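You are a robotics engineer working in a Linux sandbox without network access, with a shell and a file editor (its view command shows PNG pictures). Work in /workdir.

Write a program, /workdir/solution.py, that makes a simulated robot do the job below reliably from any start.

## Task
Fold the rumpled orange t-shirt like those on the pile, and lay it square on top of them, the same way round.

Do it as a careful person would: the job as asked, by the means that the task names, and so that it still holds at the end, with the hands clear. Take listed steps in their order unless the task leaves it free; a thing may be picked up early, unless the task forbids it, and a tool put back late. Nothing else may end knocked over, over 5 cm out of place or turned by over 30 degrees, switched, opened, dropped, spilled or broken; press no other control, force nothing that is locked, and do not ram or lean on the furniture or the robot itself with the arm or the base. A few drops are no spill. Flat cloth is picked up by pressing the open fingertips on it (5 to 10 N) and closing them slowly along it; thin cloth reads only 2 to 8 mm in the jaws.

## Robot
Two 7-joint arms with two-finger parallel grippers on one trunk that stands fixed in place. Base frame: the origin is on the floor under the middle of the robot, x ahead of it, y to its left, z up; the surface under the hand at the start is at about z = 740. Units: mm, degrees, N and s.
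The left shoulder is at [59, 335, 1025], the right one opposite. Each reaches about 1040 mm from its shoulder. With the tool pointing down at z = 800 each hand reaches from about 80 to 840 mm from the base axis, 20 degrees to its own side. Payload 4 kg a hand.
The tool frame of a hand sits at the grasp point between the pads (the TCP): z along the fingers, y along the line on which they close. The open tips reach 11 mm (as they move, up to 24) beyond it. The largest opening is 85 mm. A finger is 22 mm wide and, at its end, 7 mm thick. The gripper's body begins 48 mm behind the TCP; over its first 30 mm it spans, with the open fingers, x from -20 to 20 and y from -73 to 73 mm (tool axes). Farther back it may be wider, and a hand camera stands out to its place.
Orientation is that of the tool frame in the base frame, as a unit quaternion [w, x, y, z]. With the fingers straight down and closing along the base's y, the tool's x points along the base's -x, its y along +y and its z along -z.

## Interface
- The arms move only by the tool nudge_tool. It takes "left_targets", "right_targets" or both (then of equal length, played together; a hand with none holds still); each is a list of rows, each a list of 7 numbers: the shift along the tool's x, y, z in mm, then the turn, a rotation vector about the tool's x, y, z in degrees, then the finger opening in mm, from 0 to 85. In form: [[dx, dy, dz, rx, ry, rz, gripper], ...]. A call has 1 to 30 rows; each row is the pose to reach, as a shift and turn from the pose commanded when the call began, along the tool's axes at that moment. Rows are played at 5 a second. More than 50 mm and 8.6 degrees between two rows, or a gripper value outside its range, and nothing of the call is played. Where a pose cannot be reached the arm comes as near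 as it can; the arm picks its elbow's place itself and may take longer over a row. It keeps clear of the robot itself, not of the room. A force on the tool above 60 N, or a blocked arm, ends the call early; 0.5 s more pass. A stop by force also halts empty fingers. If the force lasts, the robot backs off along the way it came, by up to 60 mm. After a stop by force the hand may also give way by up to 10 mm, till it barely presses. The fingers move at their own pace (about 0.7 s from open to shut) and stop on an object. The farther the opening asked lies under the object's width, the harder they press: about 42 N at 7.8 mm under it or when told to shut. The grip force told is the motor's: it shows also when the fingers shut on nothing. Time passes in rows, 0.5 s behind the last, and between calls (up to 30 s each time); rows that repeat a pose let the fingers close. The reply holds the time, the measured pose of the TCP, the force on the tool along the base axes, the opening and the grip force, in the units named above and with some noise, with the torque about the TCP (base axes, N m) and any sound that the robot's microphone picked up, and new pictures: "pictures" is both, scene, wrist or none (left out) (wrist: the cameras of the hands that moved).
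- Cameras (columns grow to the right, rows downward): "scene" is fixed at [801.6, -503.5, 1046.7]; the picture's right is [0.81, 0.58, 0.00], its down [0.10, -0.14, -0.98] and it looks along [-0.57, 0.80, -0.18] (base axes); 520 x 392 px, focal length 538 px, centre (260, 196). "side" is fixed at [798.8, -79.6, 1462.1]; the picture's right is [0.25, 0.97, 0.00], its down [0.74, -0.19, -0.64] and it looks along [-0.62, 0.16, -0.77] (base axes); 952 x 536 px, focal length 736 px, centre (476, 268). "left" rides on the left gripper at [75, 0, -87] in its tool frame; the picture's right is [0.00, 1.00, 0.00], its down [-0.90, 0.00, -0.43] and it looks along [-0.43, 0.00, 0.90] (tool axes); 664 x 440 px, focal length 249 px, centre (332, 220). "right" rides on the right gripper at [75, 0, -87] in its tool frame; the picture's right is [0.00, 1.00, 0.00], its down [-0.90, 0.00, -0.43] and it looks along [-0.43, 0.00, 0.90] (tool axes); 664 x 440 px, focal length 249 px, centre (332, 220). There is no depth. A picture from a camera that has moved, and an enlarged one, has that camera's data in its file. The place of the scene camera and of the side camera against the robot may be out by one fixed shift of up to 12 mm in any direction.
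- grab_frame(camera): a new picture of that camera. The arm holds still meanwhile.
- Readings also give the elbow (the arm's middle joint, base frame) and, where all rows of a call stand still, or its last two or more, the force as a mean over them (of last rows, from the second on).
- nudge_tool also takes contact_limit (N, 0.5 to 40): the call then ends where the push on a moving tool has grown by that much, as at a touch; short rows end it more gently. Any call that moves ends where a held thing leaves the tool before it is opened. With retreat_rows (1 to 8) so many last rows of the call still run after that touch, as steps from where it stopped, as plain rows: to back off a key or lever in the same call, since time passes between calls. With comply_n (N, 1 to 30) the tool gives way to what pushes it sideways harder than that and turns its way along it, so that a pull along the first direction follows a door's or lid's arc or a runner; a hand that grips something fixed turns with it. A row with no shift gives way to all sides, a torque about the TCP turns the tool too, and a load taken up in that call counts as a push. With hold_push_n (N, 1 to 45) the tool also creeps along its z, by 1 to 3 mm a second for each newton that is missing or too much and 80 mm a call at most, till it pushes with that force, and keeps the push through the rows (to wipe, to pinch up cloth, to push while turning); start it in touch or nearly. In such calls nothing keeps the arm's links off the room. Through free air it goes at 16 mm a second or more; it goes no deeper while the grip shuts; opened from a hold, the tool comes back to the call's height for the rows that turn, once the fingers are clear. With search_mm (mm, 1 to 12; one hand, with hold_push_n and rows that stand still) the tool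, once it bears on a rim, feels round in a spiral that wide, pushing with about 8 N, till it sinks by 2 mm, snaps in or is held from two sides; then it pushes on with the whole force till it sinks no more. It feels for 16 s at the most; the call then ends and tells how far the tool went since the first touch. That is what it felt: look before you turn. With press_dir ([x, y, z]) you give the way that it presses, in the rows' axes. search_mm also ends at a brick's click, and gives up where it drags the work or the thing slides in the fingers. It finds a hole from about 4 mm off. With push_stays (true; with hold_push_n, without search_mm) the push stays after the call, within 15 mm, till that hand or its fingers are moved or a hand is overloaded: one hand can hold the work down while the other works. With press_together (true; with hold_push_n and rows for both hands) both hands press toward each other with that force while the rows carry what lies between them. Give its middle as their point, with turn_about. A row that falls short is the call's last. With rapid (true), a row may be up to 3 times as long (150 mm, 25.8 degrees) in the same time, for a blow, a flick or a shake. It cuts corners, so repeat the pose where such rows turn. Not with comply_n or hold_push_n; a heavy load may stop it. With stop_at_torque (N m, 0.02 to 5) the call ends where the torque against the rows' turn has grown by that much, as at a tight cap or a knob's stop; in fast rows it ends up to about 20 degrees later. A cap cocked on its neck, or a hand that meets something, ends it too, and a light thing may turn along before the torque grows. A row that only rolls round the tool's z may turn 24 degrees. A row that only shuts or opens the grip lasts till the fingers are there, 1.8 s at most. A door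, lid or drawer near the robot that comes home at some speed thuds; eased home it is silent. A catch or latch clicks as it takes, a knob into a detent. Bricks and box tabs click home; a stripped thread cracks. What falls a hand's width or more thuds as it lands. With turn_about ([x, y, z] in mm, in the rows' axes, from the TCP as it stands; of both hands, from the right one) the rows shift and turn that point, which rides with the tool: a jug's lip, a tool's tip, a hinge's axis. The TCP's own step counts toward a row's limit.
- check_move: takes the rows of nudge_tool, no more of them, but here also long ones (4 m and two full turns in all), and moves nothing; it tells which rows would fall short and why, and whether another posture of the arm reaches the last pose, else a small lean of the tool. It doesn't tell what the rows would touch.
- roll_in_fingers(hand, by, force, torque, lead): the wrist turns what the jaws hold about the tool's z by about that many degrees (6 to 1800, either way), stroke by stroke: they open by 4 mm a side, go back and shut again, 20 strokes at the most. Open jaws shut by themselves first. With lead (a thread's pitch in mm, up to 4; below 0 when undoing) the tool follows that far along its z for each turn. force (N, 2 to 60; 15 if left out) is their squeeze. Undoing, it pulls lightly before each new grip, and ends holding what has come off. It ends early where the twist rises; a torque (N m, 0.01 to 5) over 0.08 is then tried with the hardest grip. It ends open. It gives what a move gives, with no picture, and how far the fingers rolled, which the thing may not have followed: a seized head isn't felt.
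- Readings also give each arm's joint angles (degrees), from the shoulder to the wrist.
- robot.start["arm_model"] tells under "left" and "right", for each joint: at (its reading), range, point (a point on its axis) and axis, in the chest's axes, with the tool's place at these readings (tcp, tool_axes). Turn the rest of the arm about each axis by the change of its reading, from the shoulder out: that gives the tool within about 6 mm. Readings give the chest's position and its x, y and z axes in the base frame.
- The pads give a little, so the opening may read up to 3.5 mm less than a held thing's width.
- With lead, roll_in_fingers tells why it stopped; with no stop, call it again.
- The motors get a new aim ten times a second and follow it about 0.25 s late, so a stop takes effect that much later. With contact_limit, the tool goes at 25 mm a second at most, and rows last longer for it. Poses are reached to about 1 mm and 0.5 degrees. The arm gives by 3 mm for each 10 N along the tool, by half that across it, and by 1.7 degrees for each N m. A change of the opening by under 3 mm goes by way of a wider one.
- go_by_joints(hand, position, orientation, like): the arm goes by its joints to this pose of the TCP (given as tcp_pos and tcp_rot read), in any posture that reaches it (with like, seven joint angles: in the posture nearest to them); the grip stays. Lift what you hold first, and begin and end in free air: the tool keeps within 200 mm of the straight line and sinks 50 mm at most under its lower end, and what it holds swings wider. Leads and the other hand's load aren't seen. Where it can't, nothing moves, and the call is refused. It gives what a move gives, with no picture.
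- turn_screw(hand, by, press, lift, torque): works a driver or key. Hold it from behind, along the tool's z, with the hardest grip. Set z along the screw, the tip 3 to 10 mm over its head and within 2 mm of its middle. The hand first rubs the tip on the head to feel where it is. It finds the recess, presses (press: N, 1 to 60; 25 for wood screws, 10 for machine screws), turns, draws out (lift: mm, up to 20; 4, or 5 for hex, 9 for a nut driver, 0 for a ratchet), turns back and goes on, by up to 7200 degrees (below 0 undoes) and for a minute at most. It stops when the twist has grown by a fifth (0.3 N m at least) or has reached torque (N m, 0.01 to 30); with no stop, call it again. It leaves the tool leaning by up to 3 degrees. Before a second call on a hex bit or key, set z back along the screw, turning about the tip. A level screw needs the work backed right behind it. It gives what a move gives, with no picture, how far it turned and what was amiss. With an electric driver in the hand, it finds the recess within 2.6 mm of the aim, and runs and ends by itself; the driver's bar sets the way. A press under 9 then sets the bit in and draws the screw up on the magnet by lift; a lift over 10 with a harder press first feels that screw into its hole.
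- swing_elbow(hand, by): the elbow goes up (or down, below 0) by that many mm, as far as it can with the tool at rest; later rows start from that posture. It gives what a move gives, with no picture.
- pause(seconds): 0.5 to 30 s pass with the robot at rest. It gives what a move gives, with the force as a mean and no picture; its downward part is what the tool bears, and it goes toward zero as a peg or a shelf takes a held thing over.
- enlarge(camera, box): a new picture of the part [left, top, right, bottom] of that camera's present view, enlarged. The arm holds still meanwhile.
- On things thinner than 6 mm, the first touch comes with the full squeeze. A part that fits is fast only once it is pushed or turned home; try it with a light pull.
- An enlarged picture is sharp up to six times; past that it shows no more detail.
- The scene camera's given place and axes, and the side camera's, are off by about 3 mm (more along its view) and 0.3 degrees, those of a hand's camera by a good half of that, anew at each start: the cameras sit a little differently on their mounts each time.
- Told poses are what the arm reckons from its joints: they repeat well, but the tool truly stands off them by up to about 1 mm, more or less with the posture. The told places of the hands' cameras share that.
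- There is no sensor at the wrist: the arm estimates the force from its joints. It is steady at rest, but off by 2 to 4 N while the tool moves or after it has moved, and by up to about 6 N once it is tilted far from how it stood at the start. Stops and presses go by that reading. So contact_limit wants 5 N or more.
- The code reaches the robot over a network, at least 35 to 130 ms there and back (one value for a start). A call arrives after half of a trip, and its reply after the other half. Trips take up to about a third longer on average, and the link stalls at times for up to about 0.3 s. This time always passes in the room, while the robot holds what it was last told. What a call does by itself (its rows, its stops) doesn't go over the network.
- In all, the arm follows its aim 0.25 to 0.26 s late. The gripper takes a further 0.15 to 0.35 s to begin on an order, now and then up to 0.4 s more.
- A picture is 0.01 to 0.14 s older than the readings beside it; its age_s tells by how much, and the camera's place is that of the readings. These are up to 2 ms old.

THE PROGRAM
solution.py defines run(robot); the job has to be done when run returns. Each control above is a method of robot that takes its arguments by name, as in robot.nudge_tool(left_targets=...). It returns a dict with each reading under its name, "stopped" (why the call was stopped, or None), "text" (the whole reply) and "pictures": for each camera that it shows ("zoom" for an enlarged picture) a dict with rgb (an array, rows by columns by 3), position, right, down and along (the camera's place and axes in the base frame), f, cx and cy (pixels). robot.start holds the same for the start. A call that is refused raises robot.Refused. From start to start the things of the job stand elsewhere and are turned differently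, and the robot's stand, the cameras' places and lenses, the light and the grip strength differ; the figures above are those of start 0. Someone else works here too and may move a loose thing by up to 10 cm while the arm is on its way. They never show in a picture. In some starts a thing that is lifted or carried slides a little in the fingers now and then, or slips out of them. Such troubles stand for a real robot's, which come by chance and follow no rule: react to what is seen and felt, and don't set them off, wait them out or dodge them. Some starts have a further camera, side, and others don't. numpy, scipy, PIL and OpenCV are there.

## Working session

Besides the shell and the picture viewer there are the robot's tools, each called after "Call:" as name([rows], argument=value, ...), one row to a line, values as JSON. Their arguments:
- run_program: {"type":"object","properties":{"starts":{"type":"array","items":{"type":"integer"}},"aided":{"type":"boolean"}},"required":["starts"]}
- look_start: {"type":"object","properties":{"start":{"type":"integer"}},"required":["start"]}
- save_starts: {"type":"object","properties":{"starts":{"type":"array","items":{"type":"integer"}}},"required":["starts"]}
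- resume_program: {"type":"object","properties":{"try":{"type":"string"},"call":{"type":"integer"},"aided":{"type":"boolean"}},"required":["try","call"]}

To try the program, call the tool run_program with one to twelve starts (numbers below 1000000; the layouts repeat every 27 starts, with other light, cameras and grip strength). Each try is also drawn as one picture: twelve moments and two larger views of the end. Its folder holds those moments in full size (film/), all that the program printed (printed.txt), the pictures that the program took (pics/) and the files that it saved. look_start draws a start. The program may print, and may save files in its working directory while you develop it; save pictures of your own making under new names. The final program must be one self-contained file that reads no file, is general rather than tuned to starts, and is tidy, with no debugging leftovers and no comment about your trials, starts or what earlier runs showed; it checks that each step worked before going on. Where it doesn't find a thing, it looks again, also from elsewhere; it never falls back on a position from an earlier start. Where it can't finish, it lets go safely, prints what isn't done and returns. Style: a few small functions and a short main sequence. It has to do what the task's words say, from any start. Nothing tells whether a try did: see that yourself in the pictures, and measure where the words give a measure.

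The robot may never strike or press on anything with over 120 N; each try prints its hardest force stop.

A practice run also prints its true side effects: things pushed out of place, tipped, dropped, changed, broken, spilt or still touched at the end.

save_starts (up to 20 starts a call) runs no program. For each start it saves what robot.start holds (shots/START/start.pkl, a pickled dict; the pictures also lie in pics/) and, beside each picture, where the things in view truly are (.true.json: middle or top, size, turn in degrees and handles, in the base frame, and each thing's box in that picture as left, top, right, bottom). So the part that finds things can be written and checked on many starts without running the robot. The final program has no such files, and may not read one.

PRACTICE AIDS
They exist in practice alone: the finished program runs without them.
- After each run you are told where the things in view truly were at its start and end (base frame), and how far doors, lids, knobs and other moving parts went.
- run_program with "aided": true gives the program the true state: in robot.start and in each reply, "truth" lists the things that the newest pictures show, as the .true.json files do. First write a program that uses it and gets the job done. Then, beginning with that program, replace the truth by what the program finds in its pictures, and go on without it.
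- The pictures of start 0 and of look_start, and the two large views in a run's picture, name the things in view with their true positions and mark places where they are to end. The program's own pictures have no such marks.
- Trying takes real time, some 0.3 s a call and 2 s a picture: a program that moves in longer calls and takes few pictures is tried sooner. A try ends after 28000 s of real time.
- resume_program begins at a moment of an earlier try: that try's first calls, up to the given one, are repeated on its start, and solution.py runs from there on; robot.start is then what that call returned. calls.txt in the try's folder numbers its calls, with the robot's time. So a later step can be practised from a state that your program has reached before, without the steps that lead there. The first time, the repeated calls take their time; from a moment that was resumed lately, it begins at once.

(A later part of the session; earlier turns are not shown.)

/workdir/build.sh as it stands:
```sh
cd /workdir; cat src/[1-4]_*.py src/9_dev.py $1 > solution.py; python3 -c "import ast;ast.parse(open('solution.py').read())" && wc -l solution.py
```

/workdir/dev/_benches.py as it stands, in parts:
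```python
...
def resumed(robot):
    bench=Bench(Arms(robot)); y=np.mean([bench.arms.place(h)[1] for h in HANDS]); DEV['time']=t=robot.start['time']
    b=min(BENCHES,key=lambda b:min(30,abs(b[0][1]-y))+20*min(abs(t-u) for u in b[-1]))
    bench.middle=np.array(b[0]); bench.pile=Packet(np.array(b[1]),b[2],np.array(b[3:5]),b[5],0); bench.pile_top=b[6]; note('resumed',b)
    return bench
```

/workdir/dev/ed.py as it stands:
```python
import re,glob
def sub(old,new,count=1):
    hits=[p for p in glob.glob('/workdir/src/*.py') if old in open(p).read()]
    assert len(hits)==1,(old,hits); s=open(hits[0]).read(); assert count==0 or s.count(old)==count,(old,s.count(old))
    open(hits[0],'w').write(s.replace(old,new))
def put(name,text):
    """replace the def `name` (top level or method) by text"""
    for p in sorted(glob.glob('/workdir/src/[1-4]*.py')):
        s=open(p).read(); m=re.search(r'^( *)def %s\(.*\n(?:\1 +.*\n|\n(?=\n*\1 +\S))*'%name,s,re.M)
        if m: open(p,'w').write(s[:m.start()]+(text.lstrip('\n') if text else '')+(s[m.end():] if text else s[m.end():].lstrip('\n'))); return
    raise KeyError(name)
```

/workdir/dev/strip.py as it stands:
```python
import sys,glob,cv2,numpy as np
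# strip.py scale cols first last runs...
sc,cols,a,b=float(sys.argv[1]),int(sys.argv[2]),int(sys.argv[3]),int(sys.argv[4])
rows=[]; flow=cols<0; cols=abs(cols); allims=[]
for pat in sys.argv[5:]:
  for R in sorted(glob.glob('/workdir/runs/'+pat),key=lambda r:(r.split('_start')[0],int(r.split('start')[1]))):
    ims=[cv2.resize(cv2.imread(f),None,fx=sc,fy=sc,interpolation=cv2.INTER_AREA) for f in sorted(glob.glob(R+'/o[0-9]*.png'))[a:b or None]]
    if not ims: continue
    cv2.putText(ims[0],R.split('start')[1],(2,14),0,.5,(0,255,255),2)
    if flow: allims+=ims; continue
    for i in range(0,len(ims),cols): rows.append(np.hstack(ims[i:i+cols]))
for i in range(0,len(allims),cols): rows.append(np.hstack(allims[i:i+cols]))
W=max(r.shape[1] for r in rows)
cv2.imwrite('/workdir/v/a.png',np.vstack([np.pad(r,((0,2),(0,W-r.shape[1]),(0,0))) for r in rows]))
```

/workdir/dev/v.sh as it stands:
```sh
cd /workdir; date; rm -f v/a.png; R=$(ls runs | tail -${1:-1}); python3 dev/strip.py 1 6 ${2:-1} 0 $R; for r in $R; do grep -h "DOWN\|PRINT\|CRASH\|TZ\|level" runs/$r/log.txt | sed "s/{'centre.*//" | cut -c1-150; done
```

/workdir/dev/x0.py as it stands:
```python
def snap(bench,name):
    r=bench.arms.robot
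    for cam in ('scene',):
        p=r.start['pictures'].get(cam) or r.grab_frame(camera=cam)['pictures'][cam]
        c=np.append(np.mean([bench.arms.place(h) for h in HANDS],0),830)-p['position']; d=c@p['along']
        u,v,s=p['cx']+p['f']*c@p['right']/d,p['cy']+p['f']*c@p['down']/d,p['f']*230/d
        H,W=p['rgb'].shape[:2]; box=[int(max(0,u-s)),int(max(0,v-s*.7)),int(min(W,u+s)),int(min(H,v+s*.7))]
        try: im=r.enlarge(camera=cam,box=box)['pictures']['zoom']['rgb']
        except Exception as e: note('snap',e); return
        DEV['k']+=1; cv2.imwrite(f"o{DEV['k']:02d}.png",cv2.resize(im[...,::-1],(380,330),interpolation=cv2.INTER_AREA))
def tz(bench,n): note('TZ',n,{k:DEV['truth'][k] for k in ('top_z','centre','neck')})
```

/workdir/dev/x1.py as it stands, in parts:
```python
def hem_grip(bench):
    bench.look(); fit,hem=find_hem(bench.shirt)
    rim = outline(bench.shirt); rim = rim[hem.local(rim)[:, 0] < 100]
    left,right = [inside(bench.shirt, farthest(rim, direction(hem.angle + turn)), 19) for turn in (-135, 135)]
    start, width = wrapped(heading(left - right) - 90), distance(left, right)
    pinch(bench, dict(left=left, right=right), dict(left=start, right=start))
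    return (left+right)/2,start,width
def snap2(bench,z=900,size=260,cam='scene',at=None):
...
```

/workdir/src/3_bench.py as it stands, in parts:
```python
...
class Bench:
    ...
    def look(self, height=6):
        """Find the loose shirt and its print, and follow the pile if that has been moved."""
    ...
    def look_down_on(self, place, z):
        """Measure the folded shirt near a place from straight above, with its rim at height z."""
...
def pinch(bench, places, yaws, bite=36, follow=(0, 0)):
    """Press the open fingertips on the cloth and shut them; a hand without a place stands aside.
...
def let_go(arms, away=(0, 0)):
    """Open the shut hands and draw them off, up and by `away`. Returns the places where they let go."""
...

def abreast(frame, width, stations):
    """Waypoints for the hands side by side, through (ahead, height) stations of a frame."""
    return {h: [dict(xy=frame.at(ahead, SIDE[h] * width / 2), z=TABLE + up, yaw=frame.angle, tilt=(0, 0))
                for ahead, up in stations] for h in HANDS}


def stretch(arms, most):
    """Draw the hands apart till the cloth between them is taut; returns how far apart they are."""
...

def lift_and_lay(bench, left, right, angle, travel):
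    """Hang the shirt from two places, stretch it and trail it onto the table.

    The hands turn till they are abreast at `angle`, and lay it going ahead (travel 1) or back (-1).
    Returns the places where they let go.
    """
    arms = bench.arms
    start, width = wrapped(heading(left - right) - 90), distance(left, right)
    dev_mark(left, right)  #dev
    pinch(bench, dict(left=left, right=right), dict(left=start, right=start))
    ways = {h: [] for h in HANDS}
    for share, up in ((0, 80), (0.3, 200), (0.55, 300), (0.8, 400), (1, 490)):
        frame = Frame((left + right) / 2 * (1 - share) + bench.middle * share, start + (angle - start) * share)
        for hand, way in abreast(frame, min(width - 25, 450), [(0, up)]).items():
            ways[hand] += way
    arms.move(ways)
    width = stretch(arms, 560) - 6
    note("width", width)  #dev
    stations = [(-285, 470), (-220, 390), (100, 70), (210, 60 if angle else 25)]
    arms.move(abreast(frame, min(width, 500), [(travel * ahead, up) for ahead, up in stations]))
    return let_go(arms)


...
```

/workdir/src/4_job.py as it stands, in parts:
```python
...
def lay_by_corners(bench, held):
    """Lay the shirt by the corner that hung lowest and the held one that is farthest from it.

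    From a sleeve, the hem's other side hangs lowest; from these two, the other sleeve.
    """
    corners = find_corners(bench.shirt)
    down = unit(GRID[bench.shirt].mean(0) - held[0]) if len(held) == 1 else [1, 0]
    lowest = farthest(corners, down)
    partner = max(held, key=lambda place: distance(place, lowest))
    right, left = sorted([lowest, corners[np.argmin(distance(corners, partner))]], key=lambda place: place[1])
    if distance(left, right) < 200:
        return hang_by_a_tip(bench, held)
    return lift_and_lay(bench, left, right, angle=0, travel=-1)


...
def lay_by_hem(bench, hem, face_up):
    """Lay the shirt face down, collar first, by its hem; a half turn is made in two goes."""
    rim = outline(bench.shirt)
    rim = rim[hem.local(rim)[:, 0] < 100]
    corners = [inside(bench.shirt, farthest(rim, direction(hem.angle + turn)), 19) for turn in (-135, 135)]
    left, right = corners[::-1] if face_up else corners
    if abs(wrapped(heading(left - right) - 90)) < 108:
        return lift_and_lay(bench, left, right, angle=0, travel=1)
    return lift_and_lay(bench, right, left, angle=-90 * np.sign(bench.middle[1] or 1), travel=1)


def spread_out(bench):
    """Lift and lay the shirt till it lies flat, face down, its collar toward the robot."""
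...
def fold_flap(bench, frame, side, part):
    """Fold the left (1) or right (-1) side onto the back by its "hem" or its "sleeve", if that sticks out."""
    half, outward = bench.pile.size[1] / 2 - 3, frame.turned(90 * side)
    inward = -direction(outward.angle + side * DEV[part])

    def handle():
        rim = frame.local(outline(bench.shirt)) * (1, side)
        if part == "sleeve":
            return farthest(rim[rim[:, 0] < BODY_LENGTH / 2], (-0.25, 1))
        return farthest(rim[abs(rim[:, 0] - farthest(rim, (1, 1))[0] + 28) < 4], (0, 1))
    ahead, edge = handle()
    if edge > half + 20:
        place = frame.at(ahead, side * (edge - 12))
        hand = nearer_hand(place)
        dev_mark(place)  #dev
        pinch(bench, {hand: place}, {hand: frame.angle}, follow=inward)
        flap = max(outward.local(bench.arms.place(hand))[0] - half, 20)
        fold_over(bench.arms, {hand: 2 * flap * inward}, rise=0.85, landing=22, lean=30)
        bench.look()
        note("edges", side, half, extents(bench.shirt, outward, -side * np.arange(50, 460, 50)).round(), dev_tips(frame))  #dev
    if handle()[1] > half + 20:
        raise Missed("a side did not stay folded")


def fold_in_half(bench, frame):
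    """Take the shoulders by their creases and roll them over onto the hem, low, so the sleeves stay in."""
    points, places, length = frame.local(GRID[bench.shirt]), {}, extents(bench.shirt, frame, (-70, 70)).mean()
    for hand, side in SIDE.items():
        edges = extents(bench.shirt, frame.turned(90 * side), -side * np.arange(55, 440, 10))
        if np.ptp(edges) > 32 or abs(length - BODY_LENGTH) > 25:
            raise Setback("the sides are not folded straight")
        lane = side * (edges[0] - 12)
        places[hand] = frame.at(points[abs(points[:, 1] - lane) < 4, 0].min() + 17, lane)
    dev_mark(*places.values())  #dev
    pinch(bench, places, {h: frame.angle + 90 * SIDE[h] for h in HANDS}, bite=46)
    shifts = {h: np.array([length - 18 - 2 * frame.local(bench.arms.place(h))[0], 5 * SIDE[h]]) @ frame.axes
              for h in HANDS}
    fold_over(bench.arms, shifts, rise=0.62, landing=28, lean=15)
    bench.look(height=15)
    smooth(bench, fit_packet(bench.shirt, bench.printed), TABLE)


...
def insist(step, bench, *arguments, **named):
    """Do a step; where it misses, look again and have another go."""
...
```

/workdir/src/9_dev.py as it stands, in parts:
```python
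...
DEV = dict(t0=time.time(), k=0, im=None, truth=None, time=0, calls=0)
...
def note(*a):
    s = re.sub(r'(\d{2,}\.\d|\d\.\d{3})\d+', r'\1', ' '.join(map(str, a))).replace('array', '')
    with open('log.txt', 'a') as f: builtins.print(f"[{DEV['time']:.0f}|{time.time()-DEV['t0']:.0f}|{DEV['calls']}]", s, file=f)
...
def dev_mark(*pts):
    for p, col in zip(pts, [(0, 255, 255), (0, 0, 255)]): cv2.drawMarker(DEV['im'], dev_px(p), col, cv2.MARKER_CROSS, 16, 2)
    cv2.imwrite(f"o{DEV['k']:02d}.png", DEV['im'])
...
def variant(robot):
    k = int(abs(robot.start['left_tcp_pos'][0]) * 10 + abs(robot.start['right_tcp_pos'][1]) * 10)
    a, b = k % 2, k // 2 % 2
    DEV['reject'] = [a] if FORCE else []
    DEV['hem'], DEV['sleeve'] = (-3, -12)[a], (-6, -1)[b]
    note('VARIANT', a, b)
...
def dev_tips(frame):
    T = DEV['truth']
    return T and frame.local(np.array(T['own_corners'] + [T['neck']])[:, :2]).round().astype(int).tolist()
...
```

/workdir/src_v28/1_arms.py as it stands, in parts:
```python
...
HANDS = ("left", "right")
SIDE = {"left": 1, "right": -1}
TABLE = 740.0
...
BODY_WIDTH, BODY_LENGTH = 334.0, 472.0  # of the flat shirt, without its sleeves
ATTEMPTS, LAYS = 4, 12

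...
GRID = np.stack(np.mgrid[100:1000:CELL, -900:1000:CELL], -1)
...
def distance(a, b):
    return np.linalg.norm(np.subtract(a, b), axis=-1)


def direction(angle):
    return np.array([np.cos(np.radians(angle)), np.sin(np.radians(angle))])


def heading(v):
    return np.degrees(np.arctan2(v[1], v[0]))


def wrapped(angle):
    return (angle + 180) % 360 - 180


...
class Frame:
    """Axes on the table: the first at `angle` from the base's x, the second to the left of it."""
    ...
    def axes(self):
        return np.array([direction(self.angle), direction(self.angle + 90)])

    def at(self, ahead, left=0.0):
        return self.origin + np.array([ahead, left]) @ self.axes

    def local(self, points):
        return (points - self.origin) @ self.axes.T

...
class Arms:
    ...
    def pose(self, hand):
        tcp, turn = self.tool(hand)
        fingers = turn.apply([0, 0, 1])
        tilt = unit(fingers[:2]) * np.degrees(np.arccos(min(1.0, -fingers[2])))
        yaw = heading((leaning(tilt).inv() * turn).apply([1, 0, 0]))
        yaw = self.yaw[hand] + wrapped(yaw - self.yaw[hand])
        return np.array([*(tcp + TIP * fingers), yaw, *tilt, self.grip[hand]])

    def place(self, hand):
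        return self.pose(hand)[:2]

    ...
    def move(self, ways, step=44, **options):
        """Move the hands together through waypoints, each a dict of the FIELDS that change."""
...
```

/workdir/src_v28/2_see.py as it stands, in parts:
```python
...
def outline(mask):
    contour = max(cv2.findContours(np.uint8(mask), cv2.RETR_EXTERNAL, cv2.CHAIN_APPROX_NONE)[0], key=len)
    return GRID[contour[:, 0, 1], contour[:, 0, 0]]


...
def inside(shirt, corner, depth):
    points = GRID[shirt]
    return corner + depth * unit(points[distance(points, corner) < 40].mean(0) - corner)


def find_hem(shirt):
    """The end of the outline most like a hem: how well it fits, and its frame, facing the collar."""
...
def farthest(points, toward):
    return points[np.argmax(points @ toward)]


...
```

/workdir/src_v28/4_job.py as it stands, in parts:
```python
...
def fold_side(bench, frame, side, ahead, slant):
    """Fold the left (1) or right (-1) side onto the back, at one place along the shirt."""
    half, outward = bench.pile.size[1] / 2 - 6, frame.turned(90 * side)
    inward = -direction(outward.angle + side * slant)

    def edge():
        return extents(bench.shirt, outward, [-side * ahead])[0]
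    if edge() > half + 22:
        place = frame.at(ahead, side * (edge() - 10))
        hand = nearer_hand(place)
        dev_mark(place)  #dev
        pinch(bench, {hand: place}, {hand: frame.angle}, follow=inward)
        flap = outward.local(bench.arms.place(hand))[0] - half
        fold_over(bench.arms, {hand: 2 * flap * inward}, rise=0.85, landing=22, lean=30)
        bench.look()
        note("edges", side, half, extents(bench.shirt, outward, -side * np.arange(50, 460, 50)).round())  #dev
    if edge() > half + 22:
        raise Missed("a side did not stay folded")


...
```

View /workdir/v/a.png

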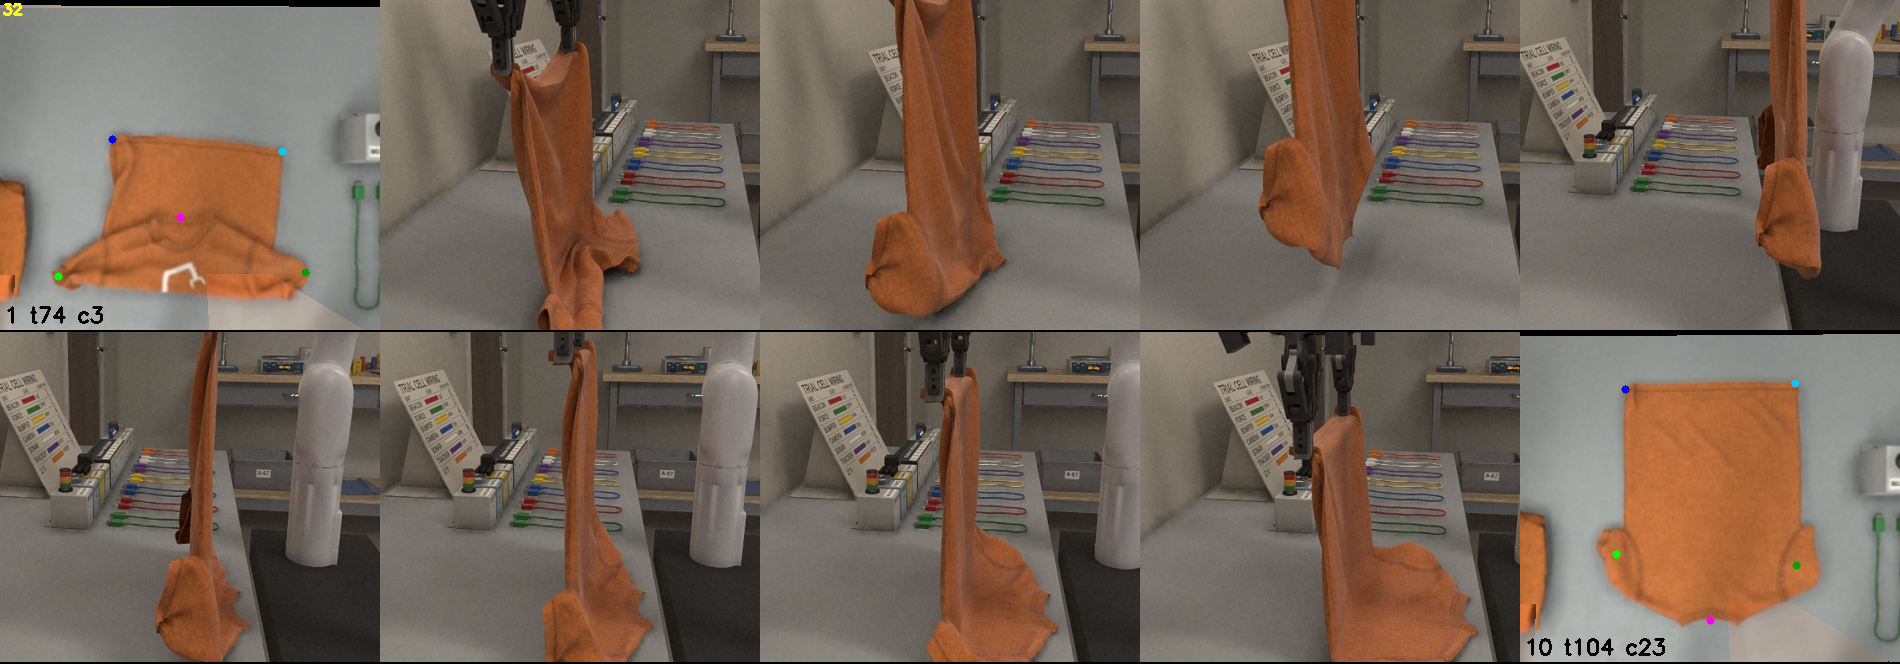

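```bash
cd /workdir && python3 - <<'E'
import sys; sys.path.insert(0,'dev')
from ed import *
sub("angle=0, travel=-1)","angle=0, travel=1)",2)
E
cat dev/_benches.py dev/x0.py dev/x1.py > /tmp/x.py; cat >> /tmp/x.py <<'E'
@guarded
def run(robot):
    bench=resumed(robot); arms=bench.arms
    bench.look(); T=DEV['truth']; lay_by_corners(bench,[np.array(T['own_corners'][3][:2])])
    bench.look(); fit,hem=find_hem(bench.shirt); note('TZ',fit,hem)
    rim = outline(bench.shirt); rim = rim[hem.local(rim)[:, 0] < 100]
    right,left = [inside(bench.shirt, farthest(rim, direction(hem.angle + turn)), 19) for turn in (-135, 135)]
    start, width = wrapped(heading(left - right) - 90), distance(left, right); mid=(left+right)/2
    if abs(start)>100 or fit<0.85: return
    pinch(bench, dict(left=left, right=right), dict(left=start, right=start))
    for share, up in ((0, 80), (0.3, 200), (0.55, 300), (0.8, 400), (1, 490)):
        frame = Frame(mid * (1 - share) + bench.middle * share, start*(1-share))
        arms.move(abreast(frame, min(width - 25, 450), [(0, up)]))
        if up>=400: snap2(bench)
    width=stretch(arms,560)-6
    for st in [(-285, 470), (-220, 390), (-180,350),(-140,310),(-80,250)]:
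        arms.move(abreast(frame,width,[st])); snap2(bench,850)
    arms.move(abreast(frame,width,[(100, 70), (210, 25)])); let_go(arms); bench.look()
E
sh build.sh /tmp/x.py
```

```text
959 solution.py
```

Call:
resume_program(try="029_start32", call=21, aided=true)

```text
start 32: the program ran to its end; ended at 109 s after 42 calls; force stops 0; side effects: none; picture: runs/031_start32/film.png
truly, at the start (base frame, mm): orange t-shirt middle [446.0, 75.0, 764.0], its own corners (two of the hem, then the upper outer ends) [[380.0, 53.0, 741.0], [405.0, 61.0, 742.0], [486.0, 35.0, 741.0], [354.0, 171.0, 741.0]], the middle of its top edge [483.0, 131.0, 742.0], 21% lying open; folded orange t-shirt middle [377.0, 320.0, 771.0], turned -90.0 degrees; folded orange t-shirt middle [386.0, 323.0, 750.0], turned -92.0 degrees; green plug middle [471.0, -441.0, 746.0], turned -90.0 degrees
truly, at the end (base frame, mm): orange t-shirt middle [547.0, -103.0, 744.0], its own corners (two of the hem, then the upper outer ends) [[704.0, 53.0, 759.0], [704.0, -266.0, 748.0], [426.0, -352.0, 747.0], [454.0, 139.0, 749.0]], the middle of its top edge [332.0, -100.0, 742.0], 86% lying open
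```

```bash
cd /workdir && sh dev/v.sh 1 0; python3 dev/strip.py 1 5 0 0 $(ls runs | tail -1)
```

```text
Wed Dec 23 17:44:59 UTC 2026
[73|218|14] TZ 0.985 Frame(origin=([ 437.8, -127.6]), angle=10)
[91|289|21] TZ [[478, 30, 1142], [489, -256, 1130], [480, -279, 792], [482, 66, 807], [583, -103, 742]]
[92|295|22] TZ [[496, 34, 1228], [498, -250, 1217], [508, -282, 881], [516, 67, 898], [535, -103, 795]]
[96|311|24] TZ [[210, 46, 1213], [213, -261, 1199], [197, -276, 864], [198, 72, 880], [212, -106, 778]]
[98|317|25] TZ [[274, 45, 1132], [275, -263, 1121], [310, -310, 776], [293, 81, 792], [267, -109, 742]]
[98|323|26] TZ [[317, 46, 1091], [317, -263, 1081], [310, -295, 747], [297, 78, 759], [264, -110, 742]]
[100|329|27] TZ [[355, 45, 1052], [355, -263, 1040], [313, -284, 755], [294, 77, 752], [263, -110, 742]]
[101|336|28] TZ [[415, 47, 992], [416, -262, 980], [316, -283, 755], [319, 82, 776], [261, -110, 742]]
```

View /workdir/v/a.png

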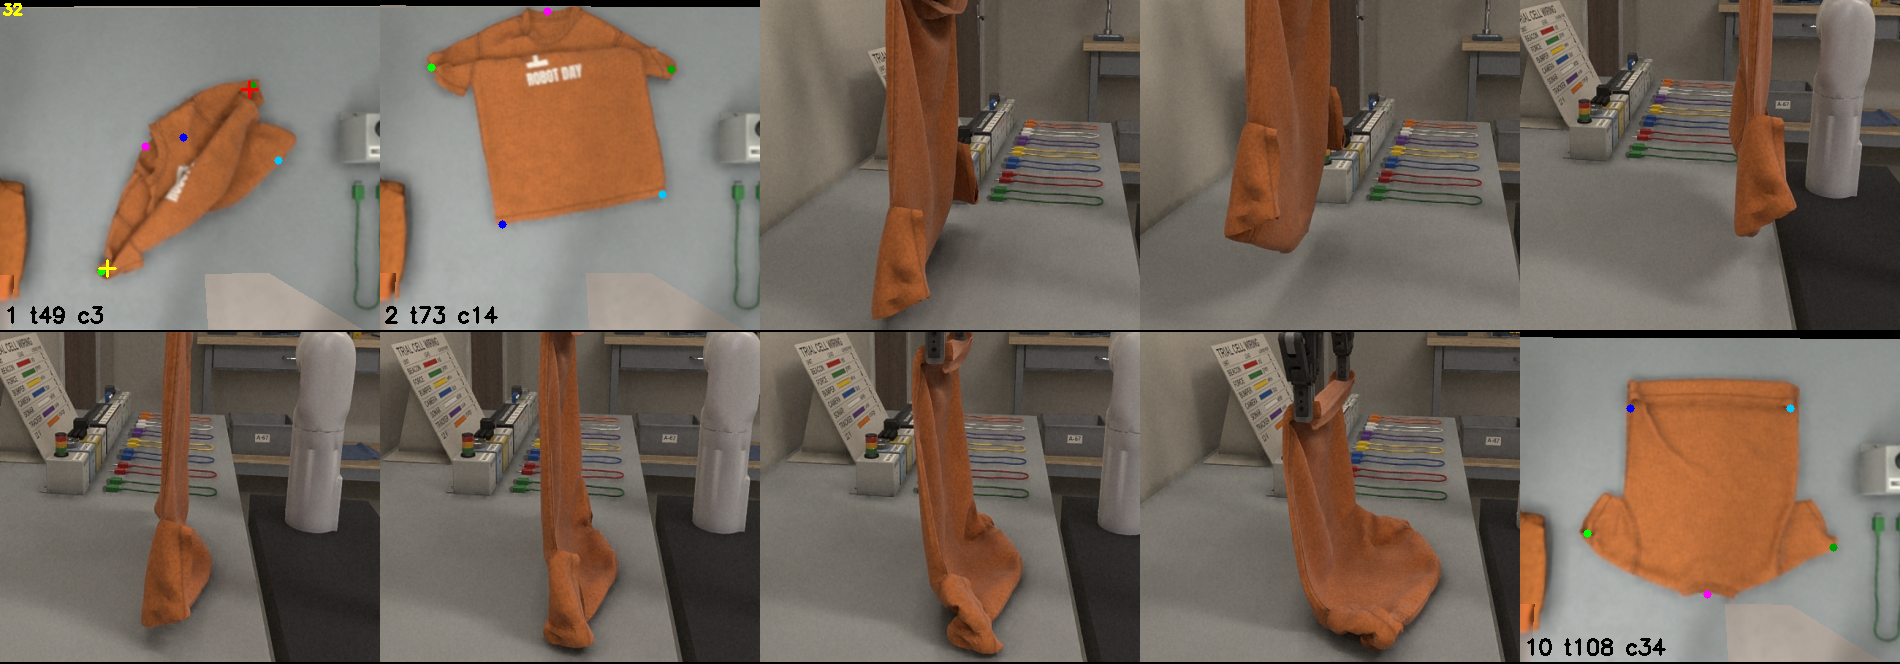

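```bash
cd /workdir && python3 - <<'E'
import sys; sys.path.insert(0,'dev')
from ed import *
put('abreast','''
def abreast(frame, width, stations):
    """Waypoints for the hands side by side, through (ahead, height) stations of a frame."""
    return {h: [dict(xy=frame.at(ahead, SIDE[h] * width / 2), z=TABLE + up, tilt=(0, 0)) for ahead, up in stations]
            for h in HANDS}
''')
put('lift_and_lay','''
def lift_and_lay(bench, left, right, stations, angle=0, crosswise=False):
    """Hang the shirt from two places, stretch it and trail it onto the table through (ahead, height) stations.

    The hands turn till they are abreast at `angle`. Pinched crosswise, the cloth can be laid on either side.
    Returns the places where they let go.
    """
    arms = bench.arms
    start, width = wrapped(heading(left - right) - 90), distance(left, right)
    twist = {h: crosswise * 90 * (SIDE[h] if start * SIDE[h] < 45 else -SIDE[h]) for h in HANDS}
    dev_mark(left, right)  #dev
    pinch(bench, dict(left=left, right=right), {h: start + twist[h] for h in HANDS})
    ways = {h: [] for h in HANDS}
    for share, up in ((0, 80), (0.3, 200), (0.55, 300), (0.8, 400), (1, 490)):
        frame = Frame((left + right) / 2 * (1 - share) + bench.middle * share, start + (angle - start) * share)
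        for hand, (waypoint,) in abreast(frame, min(width - 25, 450), [(0, up)]).items():
            ways[hand].append(dict(waypoint, yaw=frame.angle + twist[hand]))
    arms.move(ways)
    width = stretch(arms, 560) - 6
    note("width", width)  #dev
    arms.move(abreast(frame, min(width, 500), stations))
    return let_go(arms)
''')
sub("left, right, angle=0, travel=1)\n    return lift_and_lay(bench, right, left, angle=-90 * np.sign(bench.middle[1] or 1), travel=1)","left, right, LONG_TRAIL, crosswise=True)\n    return lift_and_lay(bench, right, left, LONG_TRAIL[:-1] + [(210, 60)], angle=-90 * np.sign(bench.middle[1] or 1))")
sub("left, right, angle=0, travel=1)","left, right, SHORT_TRAIL)",2)
sub("ATTEMPTS, LAYS = 4, 12","LONG_TRAIL = [(-290, 470), (-280, 430), (-215, 395), (100, 70), (210, 25)]\nSHORT_TRAIL = [(-290, 470), (-280, 390), (30, 70), (120, 25)]\nATTEMPTS, LAYS = 4, 16")
sub("bench.pile.size[1] / 2 - 3, frame","bench.pile.size[1] / 2 - 6, frame")
sub("[0] + 28) < 4","[0] + 38) < 4")
sub("(-3, -12)[a], (-6, -1)[b]","5, -4")
sub("""    bench.look(height=15)
""","""    bench.look(height=15)
    note("halved", dev_tips(frame))  #dev
""")
E
cat dev/_benches.py dev/x0.py dev/x1.py > /tmp/x.py; cat >> /tmp/x.py <<'E'
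@guarded
def run(robot):
    bench=resumed(robot); arms=bench.arms
    global LAYS; LAYS=2
    frame = spread_out(bench)
    for side in (-1, 1, -1, 1):
        for part in ("hem", "sleeve"):
            insist(fold_flap, bench, frame, side, part)
    insist(fold_in_half, bench, frame)
    bench.look_down_on(GRID[bench.shirt].mean(0), TABLE + 12)
E
sh build.sh /tmp/x.py; sed -n 30,40p runs/031_start32/calls.txt
```

```text
954 solution.py
30 68.0 s nudge_tool
31 69.4 s nudge_tool
32 70.5 s nudge_tool
33 73.4 s nudge_tool
34 73.5 s grab_frame
35 73.6 s grab_frame
36 76.8 s nudge_tool
37 77.9 s nudge_tool
38 85.3 s nudge_tool
39 86.8 s nudge_tool
40 88.7 s nudge_tool
```

Call:
resume_program(try="031_start32", call=35, aided=true)

```text
start 32: the program ran to its end; ended at 212 s after 67 calls; force stops 0; side effects: none; picture: runs/032_start32/film.png
truly, at the start (base frame, mm): orange t-shirt middle [446.0, 75.0, 764.0], its own corners (two of the hem, then the upper outer ends) [[380.0, 53.0, 741.0], [405.0, 61.0, 742.0], [486.0, 35.0, 741.0], [354.0, 171.0, 741.0]], the middle of its top edge [483.0, 131.0, 742.0], 21% lying open; folded orange t-shirt middle [377.0, 320.0, 771.0], turned -90.0 degrees; folded orange t-shirt middle [386.0, 323.0, 750.0], turned -92.0 degrees; green plug middle [471.0, -441.0, 746.0], turned -90.0 degrees
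truly, at the end (base frame, mm): orange t-shirt middle [647.0, -116.0, 753.0], its own corners (two of the hem, then the upper outer ends) [[720.0, -100.0, 756.0], [759.0, -152.0, 757.0], [639.0, -100.0, 764.0], [619.0, -88.0, 752.0]], the middle of its top edge [766.0, -132.0, 764.0], 27% lying open
```

```bash
cd /workdir && sed -i 's/TZ\\|level/TZ\\|level\\|edges\\|halved\\|flat?/' dev/v.sh; sh dev/v.sh 1 0; python3 dev/strip.py 1 4 0 0 $(ls runs | tail -1)
```

```text
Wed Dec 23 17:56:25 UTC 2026
[104|213|14] flat? 0.0 0.0 [([453.,  37.]), ([452. , -49.1])] Frame(origin=([ 300., -103.]), angle=-2.939)
[119|245|23] edges -1 96.8 [122. 180. 230. 215. 128. 110.  95.  91.  84.] [[428, 165], [461, -29], [161, -246], [157, 195], [10, -12]]
[134|283|32] edges -1 96.8 [ 92.  96.  98.  99. 100. 100.  97.  93.  84.] [[428, 165], [462, -25], [147, 21], [157, 195], [11, -10]]
[150|318|41] edges 1 96.8 [112. 160. 189. 190. 132. 114.  97.  98.  94.] [[425, 45], [465, -25], [150, 22], [183, 185], [15, -3]]
[166|364|50] edges 1 96.8 [ 98. 102. 105. 104. 104. 102.  99. 100.  94.] [[423, 32], [465, -25], [152, 23], [170, 16], [14, -3]]
[191|448|60] halved [[414, 31], [454, -29], [338, 19], [319, 31], [379, -12]]
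[199|467|63] level 754.9
[212|517|67] DOWN 8 [Packet(origin=([ 655.7, -113.2]), angle=1.147, size=([228.9, 219.9]), fullness=0.912, jut=3.243)] 
```

View /workdir/v/a.png

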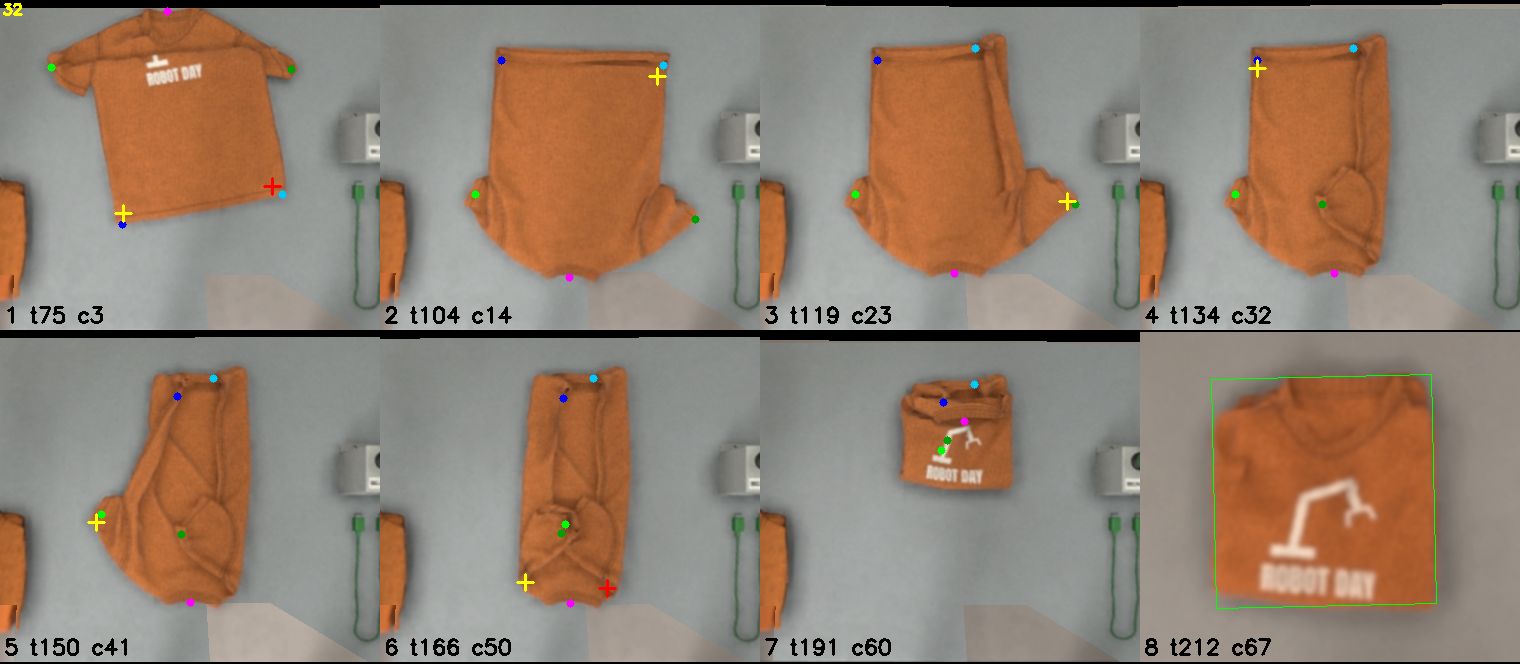

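```bash
cd /workdir && cat dev/_benches.py dev/x0.py dev/x1.py > /tmp/x.py; cat >> /tmp/x.py <<'E'
@guarded
def run(robot):
    bench=resumed(robot); arms=bench.arms
    mid,start,width=hem_grip(bench)
    ways={h:[] for h in HANDS}
    for share, up in ((0, 80), (0.3, 200), (0.55, 300), (0.8, 400), (1, 490)):
        frame = Frame(mid * (1 - share) + bench.middle * share, start*(1-share))
        for h,(w,) in abreast(frame, min(width - 25, 450), [(0, up)]).items(): ways[h].append(dict(w,yaw=frame.angle))
    arms.move(ways)
    width=stretch(arms,560)-6
    for st in [[(150, 470), (140, 430), (70,395)], [(-20,310)],[(-110,220)],[(-150,350)],[(-290,470)],[(-280,430),(-215,395)],[(-130,310)],[(-70,250)]]:
        arms.move(abreast(frame,width,st)); snap2(bench,850)
    arms.move(abreast(frame,width,[(100, 70), (210, 25)])); let_go(arms); bench.look()
E
sh build.sh /tmp/x.py
```

```text
957 solution.py
```

Call:
resume_program(try="029_start32", call=32, aided=true)

```text
start 32: the program ran to its end; ended at 111 s after 31 calls; force stops 0; side effects: none; picture: runs/033_start32/film.png
truly, at the start (base frame, mm): orange t-shirt middle [446.0, 75.0, 764.0], its own corners (two of the hem, then the upper outer ends) [[380.0, 53.0, 741.0], [405.0, 61.0, 742.0], [486.0, 35.0, 741.0], [354.0, 171.0, 741.0]], the middle of its top edge [483.0, 131.0, 742.0], 21% lying open; folded orange t-shirt middle [377.0, 320.0, 771.0], turned -90.0 degrees; folded orange t-shirt middle [386.0, 323.0, 750.0], turned -92.0 degrees; green plug middle [471.0, -441.0, 746.0], turned -90.0 degrees
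truly, at the end (base frame, mm): orange t-shirt middle [498.0, -117.0, 744.0], its own corners (two of the hem, then the upper outer ends) [[748.0, 43.0, 747.0], [746.0, -298.0, 744.0], [375.0, -366.0, 748.0], [385.0, 37.0, 749.0]], the middle of its top edge [278.0, -112.0, 742.0], 94% lying open
```

```bash
cd /workdir && sh dev/v.sh 1 0; python3 dev/strip.py 1 5 0 0 $(ls runs | tail -1)
```

```text
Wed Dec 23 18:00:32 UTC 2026
[94|78|9] TZ [[597, 53, 1146], [603, -272, 1126], [512, -320, 776], [547, 45, 793], [571, -100, 742]]
[95|84|10] TZ [[508, 52, 1059], [511, -270, 1041], [575, -322, 761], [530, 52, 756], [572, -99, 742]]
[96|90|11] TZ [[418, 52, 970], [423, -271, 950], [539, -352, 755], [530, 50, 756], [572, -98, 742]]
[98|97|12] TZ [[377, 52, 1101], [382, -271, 1081], [344, -353, 745], [376, 37, 760], [440, -97, 742]]
[100|104|13] TZ [[238, 52, 1221], [244, -269, 1203], [131, -322, 856], [178, 33, 872], [137, -102, 780]]
[101|111|14] TZ [[313, 52, 1145], [317, -270, 1125], [249, -332, 778], [290, 34, 797], [235, -106, 742]]
[102|118|15] TZ [[399, 53, 1060], [404, -270, 1041], [246, -325, 741], [296, 44, 752], [237, -108, 742]]
[104|124|16] TZ [[458, 53, 1000], [463, -270, 981], [244, -322, 742], [301, 42, 749], [237, -107, 742]]
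```

View /workdir/v/a.png

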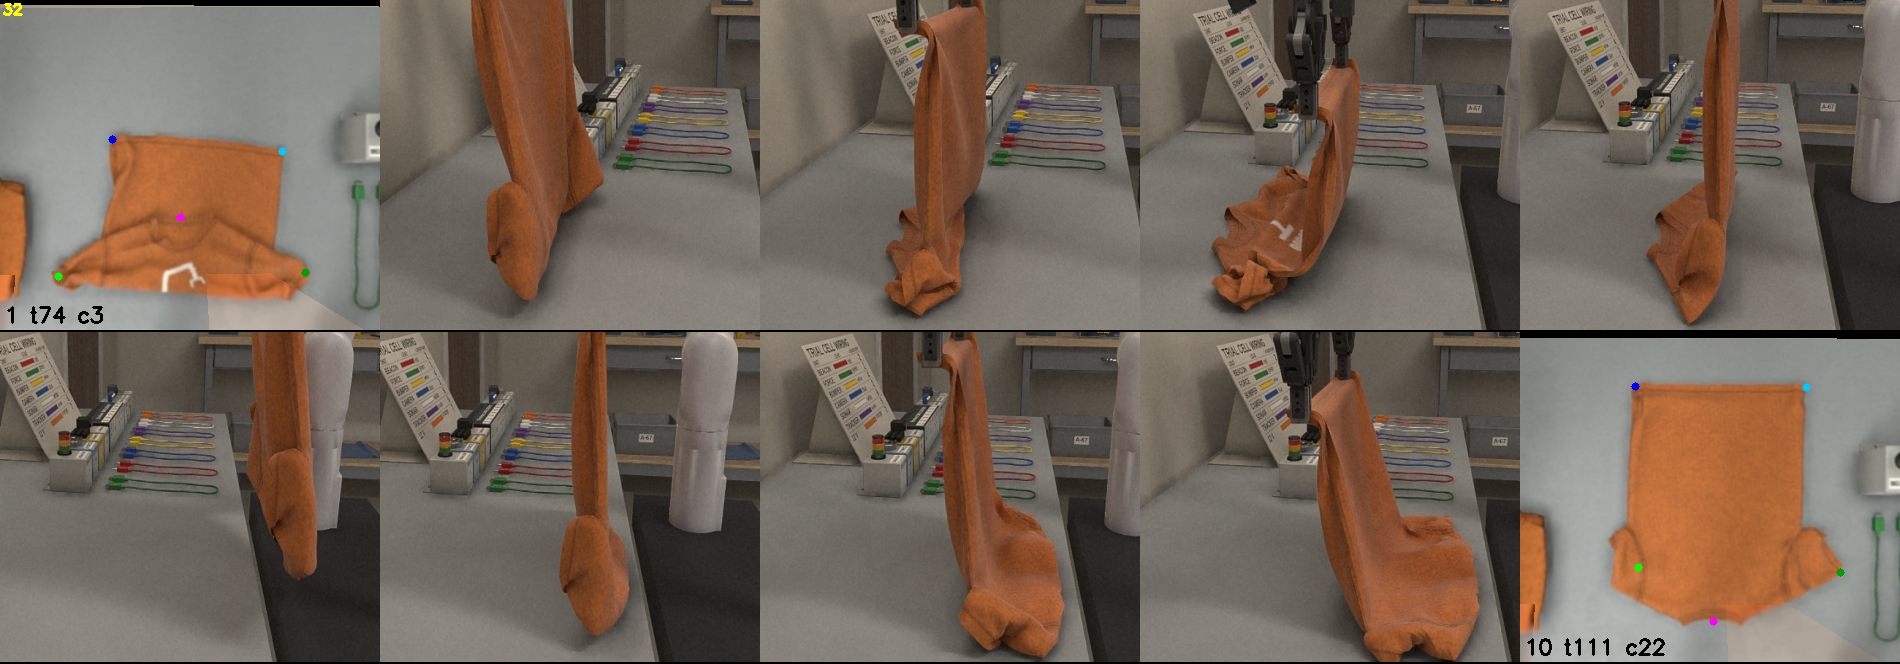

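```bash
cd /workdir && python3 - <<'E'
import sys; sys.path.insert(0,'dev')
from ed import *
sub('''    arms.move(abreast(frame, min(width, 500), stations))
''','''    arms.move(abreast(frame, min(width, 500), stations))
    if crosswise:
        arms.move({h: [dict(grip=20)] for h in HANDS})
        arms.move(abreast(frame, width - 10, [(stations[-1][0] + 45, 11)]), step=15)
''')
sub("(100, 70), (210, 25)]","(100, 70), (190, 25), (205, 11)]")
sub("LONG_TRAIL[:-1] + [(210, 60)]","LONG_TRAIL[:-2] + [(210, 60)]")
E
cat dev/_benches.py dev/x0.py dev/x1.py > /tmp/x.py; cat >> /tmp/x.py <<'E'
@guarded
def run(robot):
    bench=resumed(robot); arms=bench.arms
    global LAYS; LAYS=2
    frame = spread_out(bench); note('TZ',dev_tips(frame))
E
sh build.sh /tmp/x.py
```

```text
952 solution.py
```

Call:
resume_program(try="031_start32", call=35, aided=true)

```text
start 32: the program ran to its end; ended at 105 s after 14 calls; force stops 0; side effects: none; picture: runs/034_start32/film.png
truly, at the start (base frame, mm): orange t-shirt middle [446.0, 75.0, 764.0], its own corners (two of the hem, then the upper outer ends) [[380.0, 53.0, 741.0], [405.0, 61.0, 742.0], [486.0, 35.0, 741.0], [354.0, 171.0, 741.0]], the middle of its top edge [483.0, 131.0, 742.0], 21% lying open; folded orange t-shirt middle [377.0, 320.0, 771.0], turned -90.0 degrees; folded orange t-shirt middle [386.0, 323.0, 750.0], turned -92.0 degrees; green plug middle [471.0, -441.0, 746.0], turned -90.0 degrees
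truly, at the end (base frame, mm): orange t-shirt middle [508.0, -113.0, 745.0], its own corners (two of the hem, then the upper outer ends) [[731.0, 48.0, 748.0], [721.0, -285.0, 756.0], [412.0, -357.0, 744.0], [397.0, 126.0, 754.0]], the middle of its top edge [288.0, -117.0, 742.0], 89% lying open
```

```bash
cd /workdir && sh dev/v.sh 1 1; tail -22 runs/$(ls runs | tail -1)/log.txt | head -12 | cut -c1-120
```

```text
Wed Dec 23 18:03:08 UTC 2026
[104|110|14] flat? 0.0 0.0 [([453.5,  54.2]), ([456.7, -35.8])] Frame(origin=([ 286., -113.]), angle=-0.577)
[104|110|14] TZ [[443, 165], [437, -168], [128, -243], [109, 240], [2, -4]]
      l: [ 517   32 1226   90   12   -8    0] F[2.3, -0.8, -1.3] w2.9 g11.4 q[43, 26, 25, 37, -14, 104, -116] 
      r: [ 517 -244 1226  -90    9    2    0] F[0.8, -1.0, -1.4] w3.8 g29.7 q[23, 17, 22, 50, -8, 105, -95]
[92|69|8]  . nudge ['contact_limit'] ["stopped in row 4 (left hand): the force on the tool changed by as much as was ask
      l: [ 517   57 1226   90   12   -8    0] F[-0.4, -2.3, -0.8] w2.9 g11.3 q[41, 24, 25, 41, -13, 102, -114] 
      r: [ 516 -269 1226  -90   10    2    0] F[-0.3, 0.3, -0.3] w3.8 g30.0 q[20, 16, 22, 51, -8, 104, -92]
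[92|69|8] width 319.9
[98|94|9]  . nudge   
      l: [720  56 751  90   2  -1   0] F[1.6, -2.7, 0.4] w2.9 g11.1 q[27, 71, 18, 34, -18, 74, -106] 
      r: [ 722 -268  752  -90    0    0    0] F[-0.5, -0.6, 0.1] w3.8 g29.9 q[11, 64, 16, 50, -16, 67, -88]
[100|99|10]  . nudge   
      l: [720  56 750  90   2  -1  20] F[2.1, -1.2, -0.2] w19.5 g0.0 q[27, 71, 18, 34, -18, 74, -106] 
      r: [ 722 -268  752  -90    0    0   20] F[0.4, -0.2, 0.4] w19.8 g0.0 q[11, 64, 16, 51, -15, 67, -88]
```

View /workdir/v/a.png

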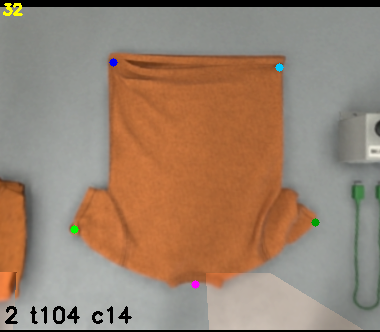

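```bash
cd /workdir && cat dev/_benches.py dev/x0.py dev/x1.py > /tmp/x.py; cat >> /tmp/x.py <<'E'
@guarded
def run(robot):
    bench=resumed(robot); arms=bench.arms
    bench.look(); fit,hem=find_hem(bench.shirt)
    rim = outline(bench.shirt); rim = rim[hem.local(rim)[:, 0] < 100]
    right,left = [inside(bench.shirt, farthest(rim, direction(hem.angle + turn)), 19)-hem.axes[0]*d for turn,d in ((-135,12), (135,0))]
    start, width = wrapped(heading(left - right) - 90), distance(left, right); mid=(left+right)/2
    pinch(bench, dict(left=left, right=right), dict(left=start+90, right=start-90))
    def both():
        for h in HANDS: snap2(bench,arms.pose(h)[2],75,at=arms.place(h))
    for share, up in ((0, 80), (0.3, 200), (0.55, 300), (0.8, 400), (1, 490)):
        frame = Frame(mid * (1 - share) + bench.middle * share, start*(1-share))
        arms.move({h:[dict(w,yaw=frame.angle+90*SIDE[h])] for h,(w,) in abreast(frame, min(width - 25, 450), [(0, up)]).items()})
        if up==80: both()
    width=stretch(arms,560)-6
    arms.move(abreast(frame,width,LONG_TRAIL[:3]+[(0,175)])); both()
    arms.move(abreast(frame,width,[(100,80),(195,70)])); both()
    arms.move({h: [dict(grip=32)] for h in HANDS}); both()
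    bench.look()
E
sh build.sh /tmp/x.py
```

```text
966 solution.py
```

Call:
resume_program(try="031_start32", call=35, aided=true)

```text
start 32: the program ran to its end; ended at 104 s after 27 calls; force stops 0; side effects: none; picture: runs/035_start32/film.png
truly, at the start (base frame, mm): orange t-shirt middle [446.0, 75.0, 764.0], its own corners (two of the hem, then the upper outer ends) [[380.0, 53.0, 741.0], [405.0, 61.0, 742.0], [486.0, 35.0, 741.0], [354.0, 171.0, 741.0]], the middle of its top edge [483.0, 131.0, 742.0], 21% lying open; folded orange t-shirt middle [377.0, 320.0, 771.0], turned -90.0 degrees; folded orange t-shirt middle [386.0, 323.0, 750.0], turned -92.0 degrees; green plug middle [471.0, -441.0, 746.0], turned -90.0 degrees
truly, at the end (base frame, mm): orange t-shirt middle [516.0, -95.0, 746.0], its own corners (two of the hem, then the upper outer ends) [[712.0, 68.0, 753.0], [704.0, -265.0, 759.0], [441.0, -328.0, 742.0], [421.0, 127.0, 753.0]], the middle of its top edge [295.0, -96.0, 744.0], 83% lying open
```

```bash
cd /workdir && sh dev/v.sh 1 0 | uniq -f1; python3 dev/strip.py 1 5 1 0 $(ls runs | tail -1)
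```

```text
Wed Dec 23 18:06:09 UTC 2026
[86|32|7] TZ [[427, 23, 814], [470, -275, 819], [720, -312, 756], [710, 173, 750], [833, -62, 742]]
[86|33|7] TZ [[427, 23, 814], [470, -275, 819], [720, -312, 756], [709, 173, 750], [833, -62, 742]]
[97|83|13] TZ [[515, 67, 912], [517, -286, 918], [329, -307, 741], [332, 101, 752], [195, -98, 747]]
[100|97|14] TZ [[711, 66, 807], [711, -285, 813], [434, -328, 742], [422, 126, 753], [293, -95, 743]]
[100|98|14] TZ [[711, 67, 807], [711, -285, 813], [434, -328, 742], [422, 126, 753], [293, -95, 743]]
[101|107|15] TZ [[712, 68, 753], [704, -265, 759], [441, -328, 742], [421, 127, 753], [295, -96, 744]]
```

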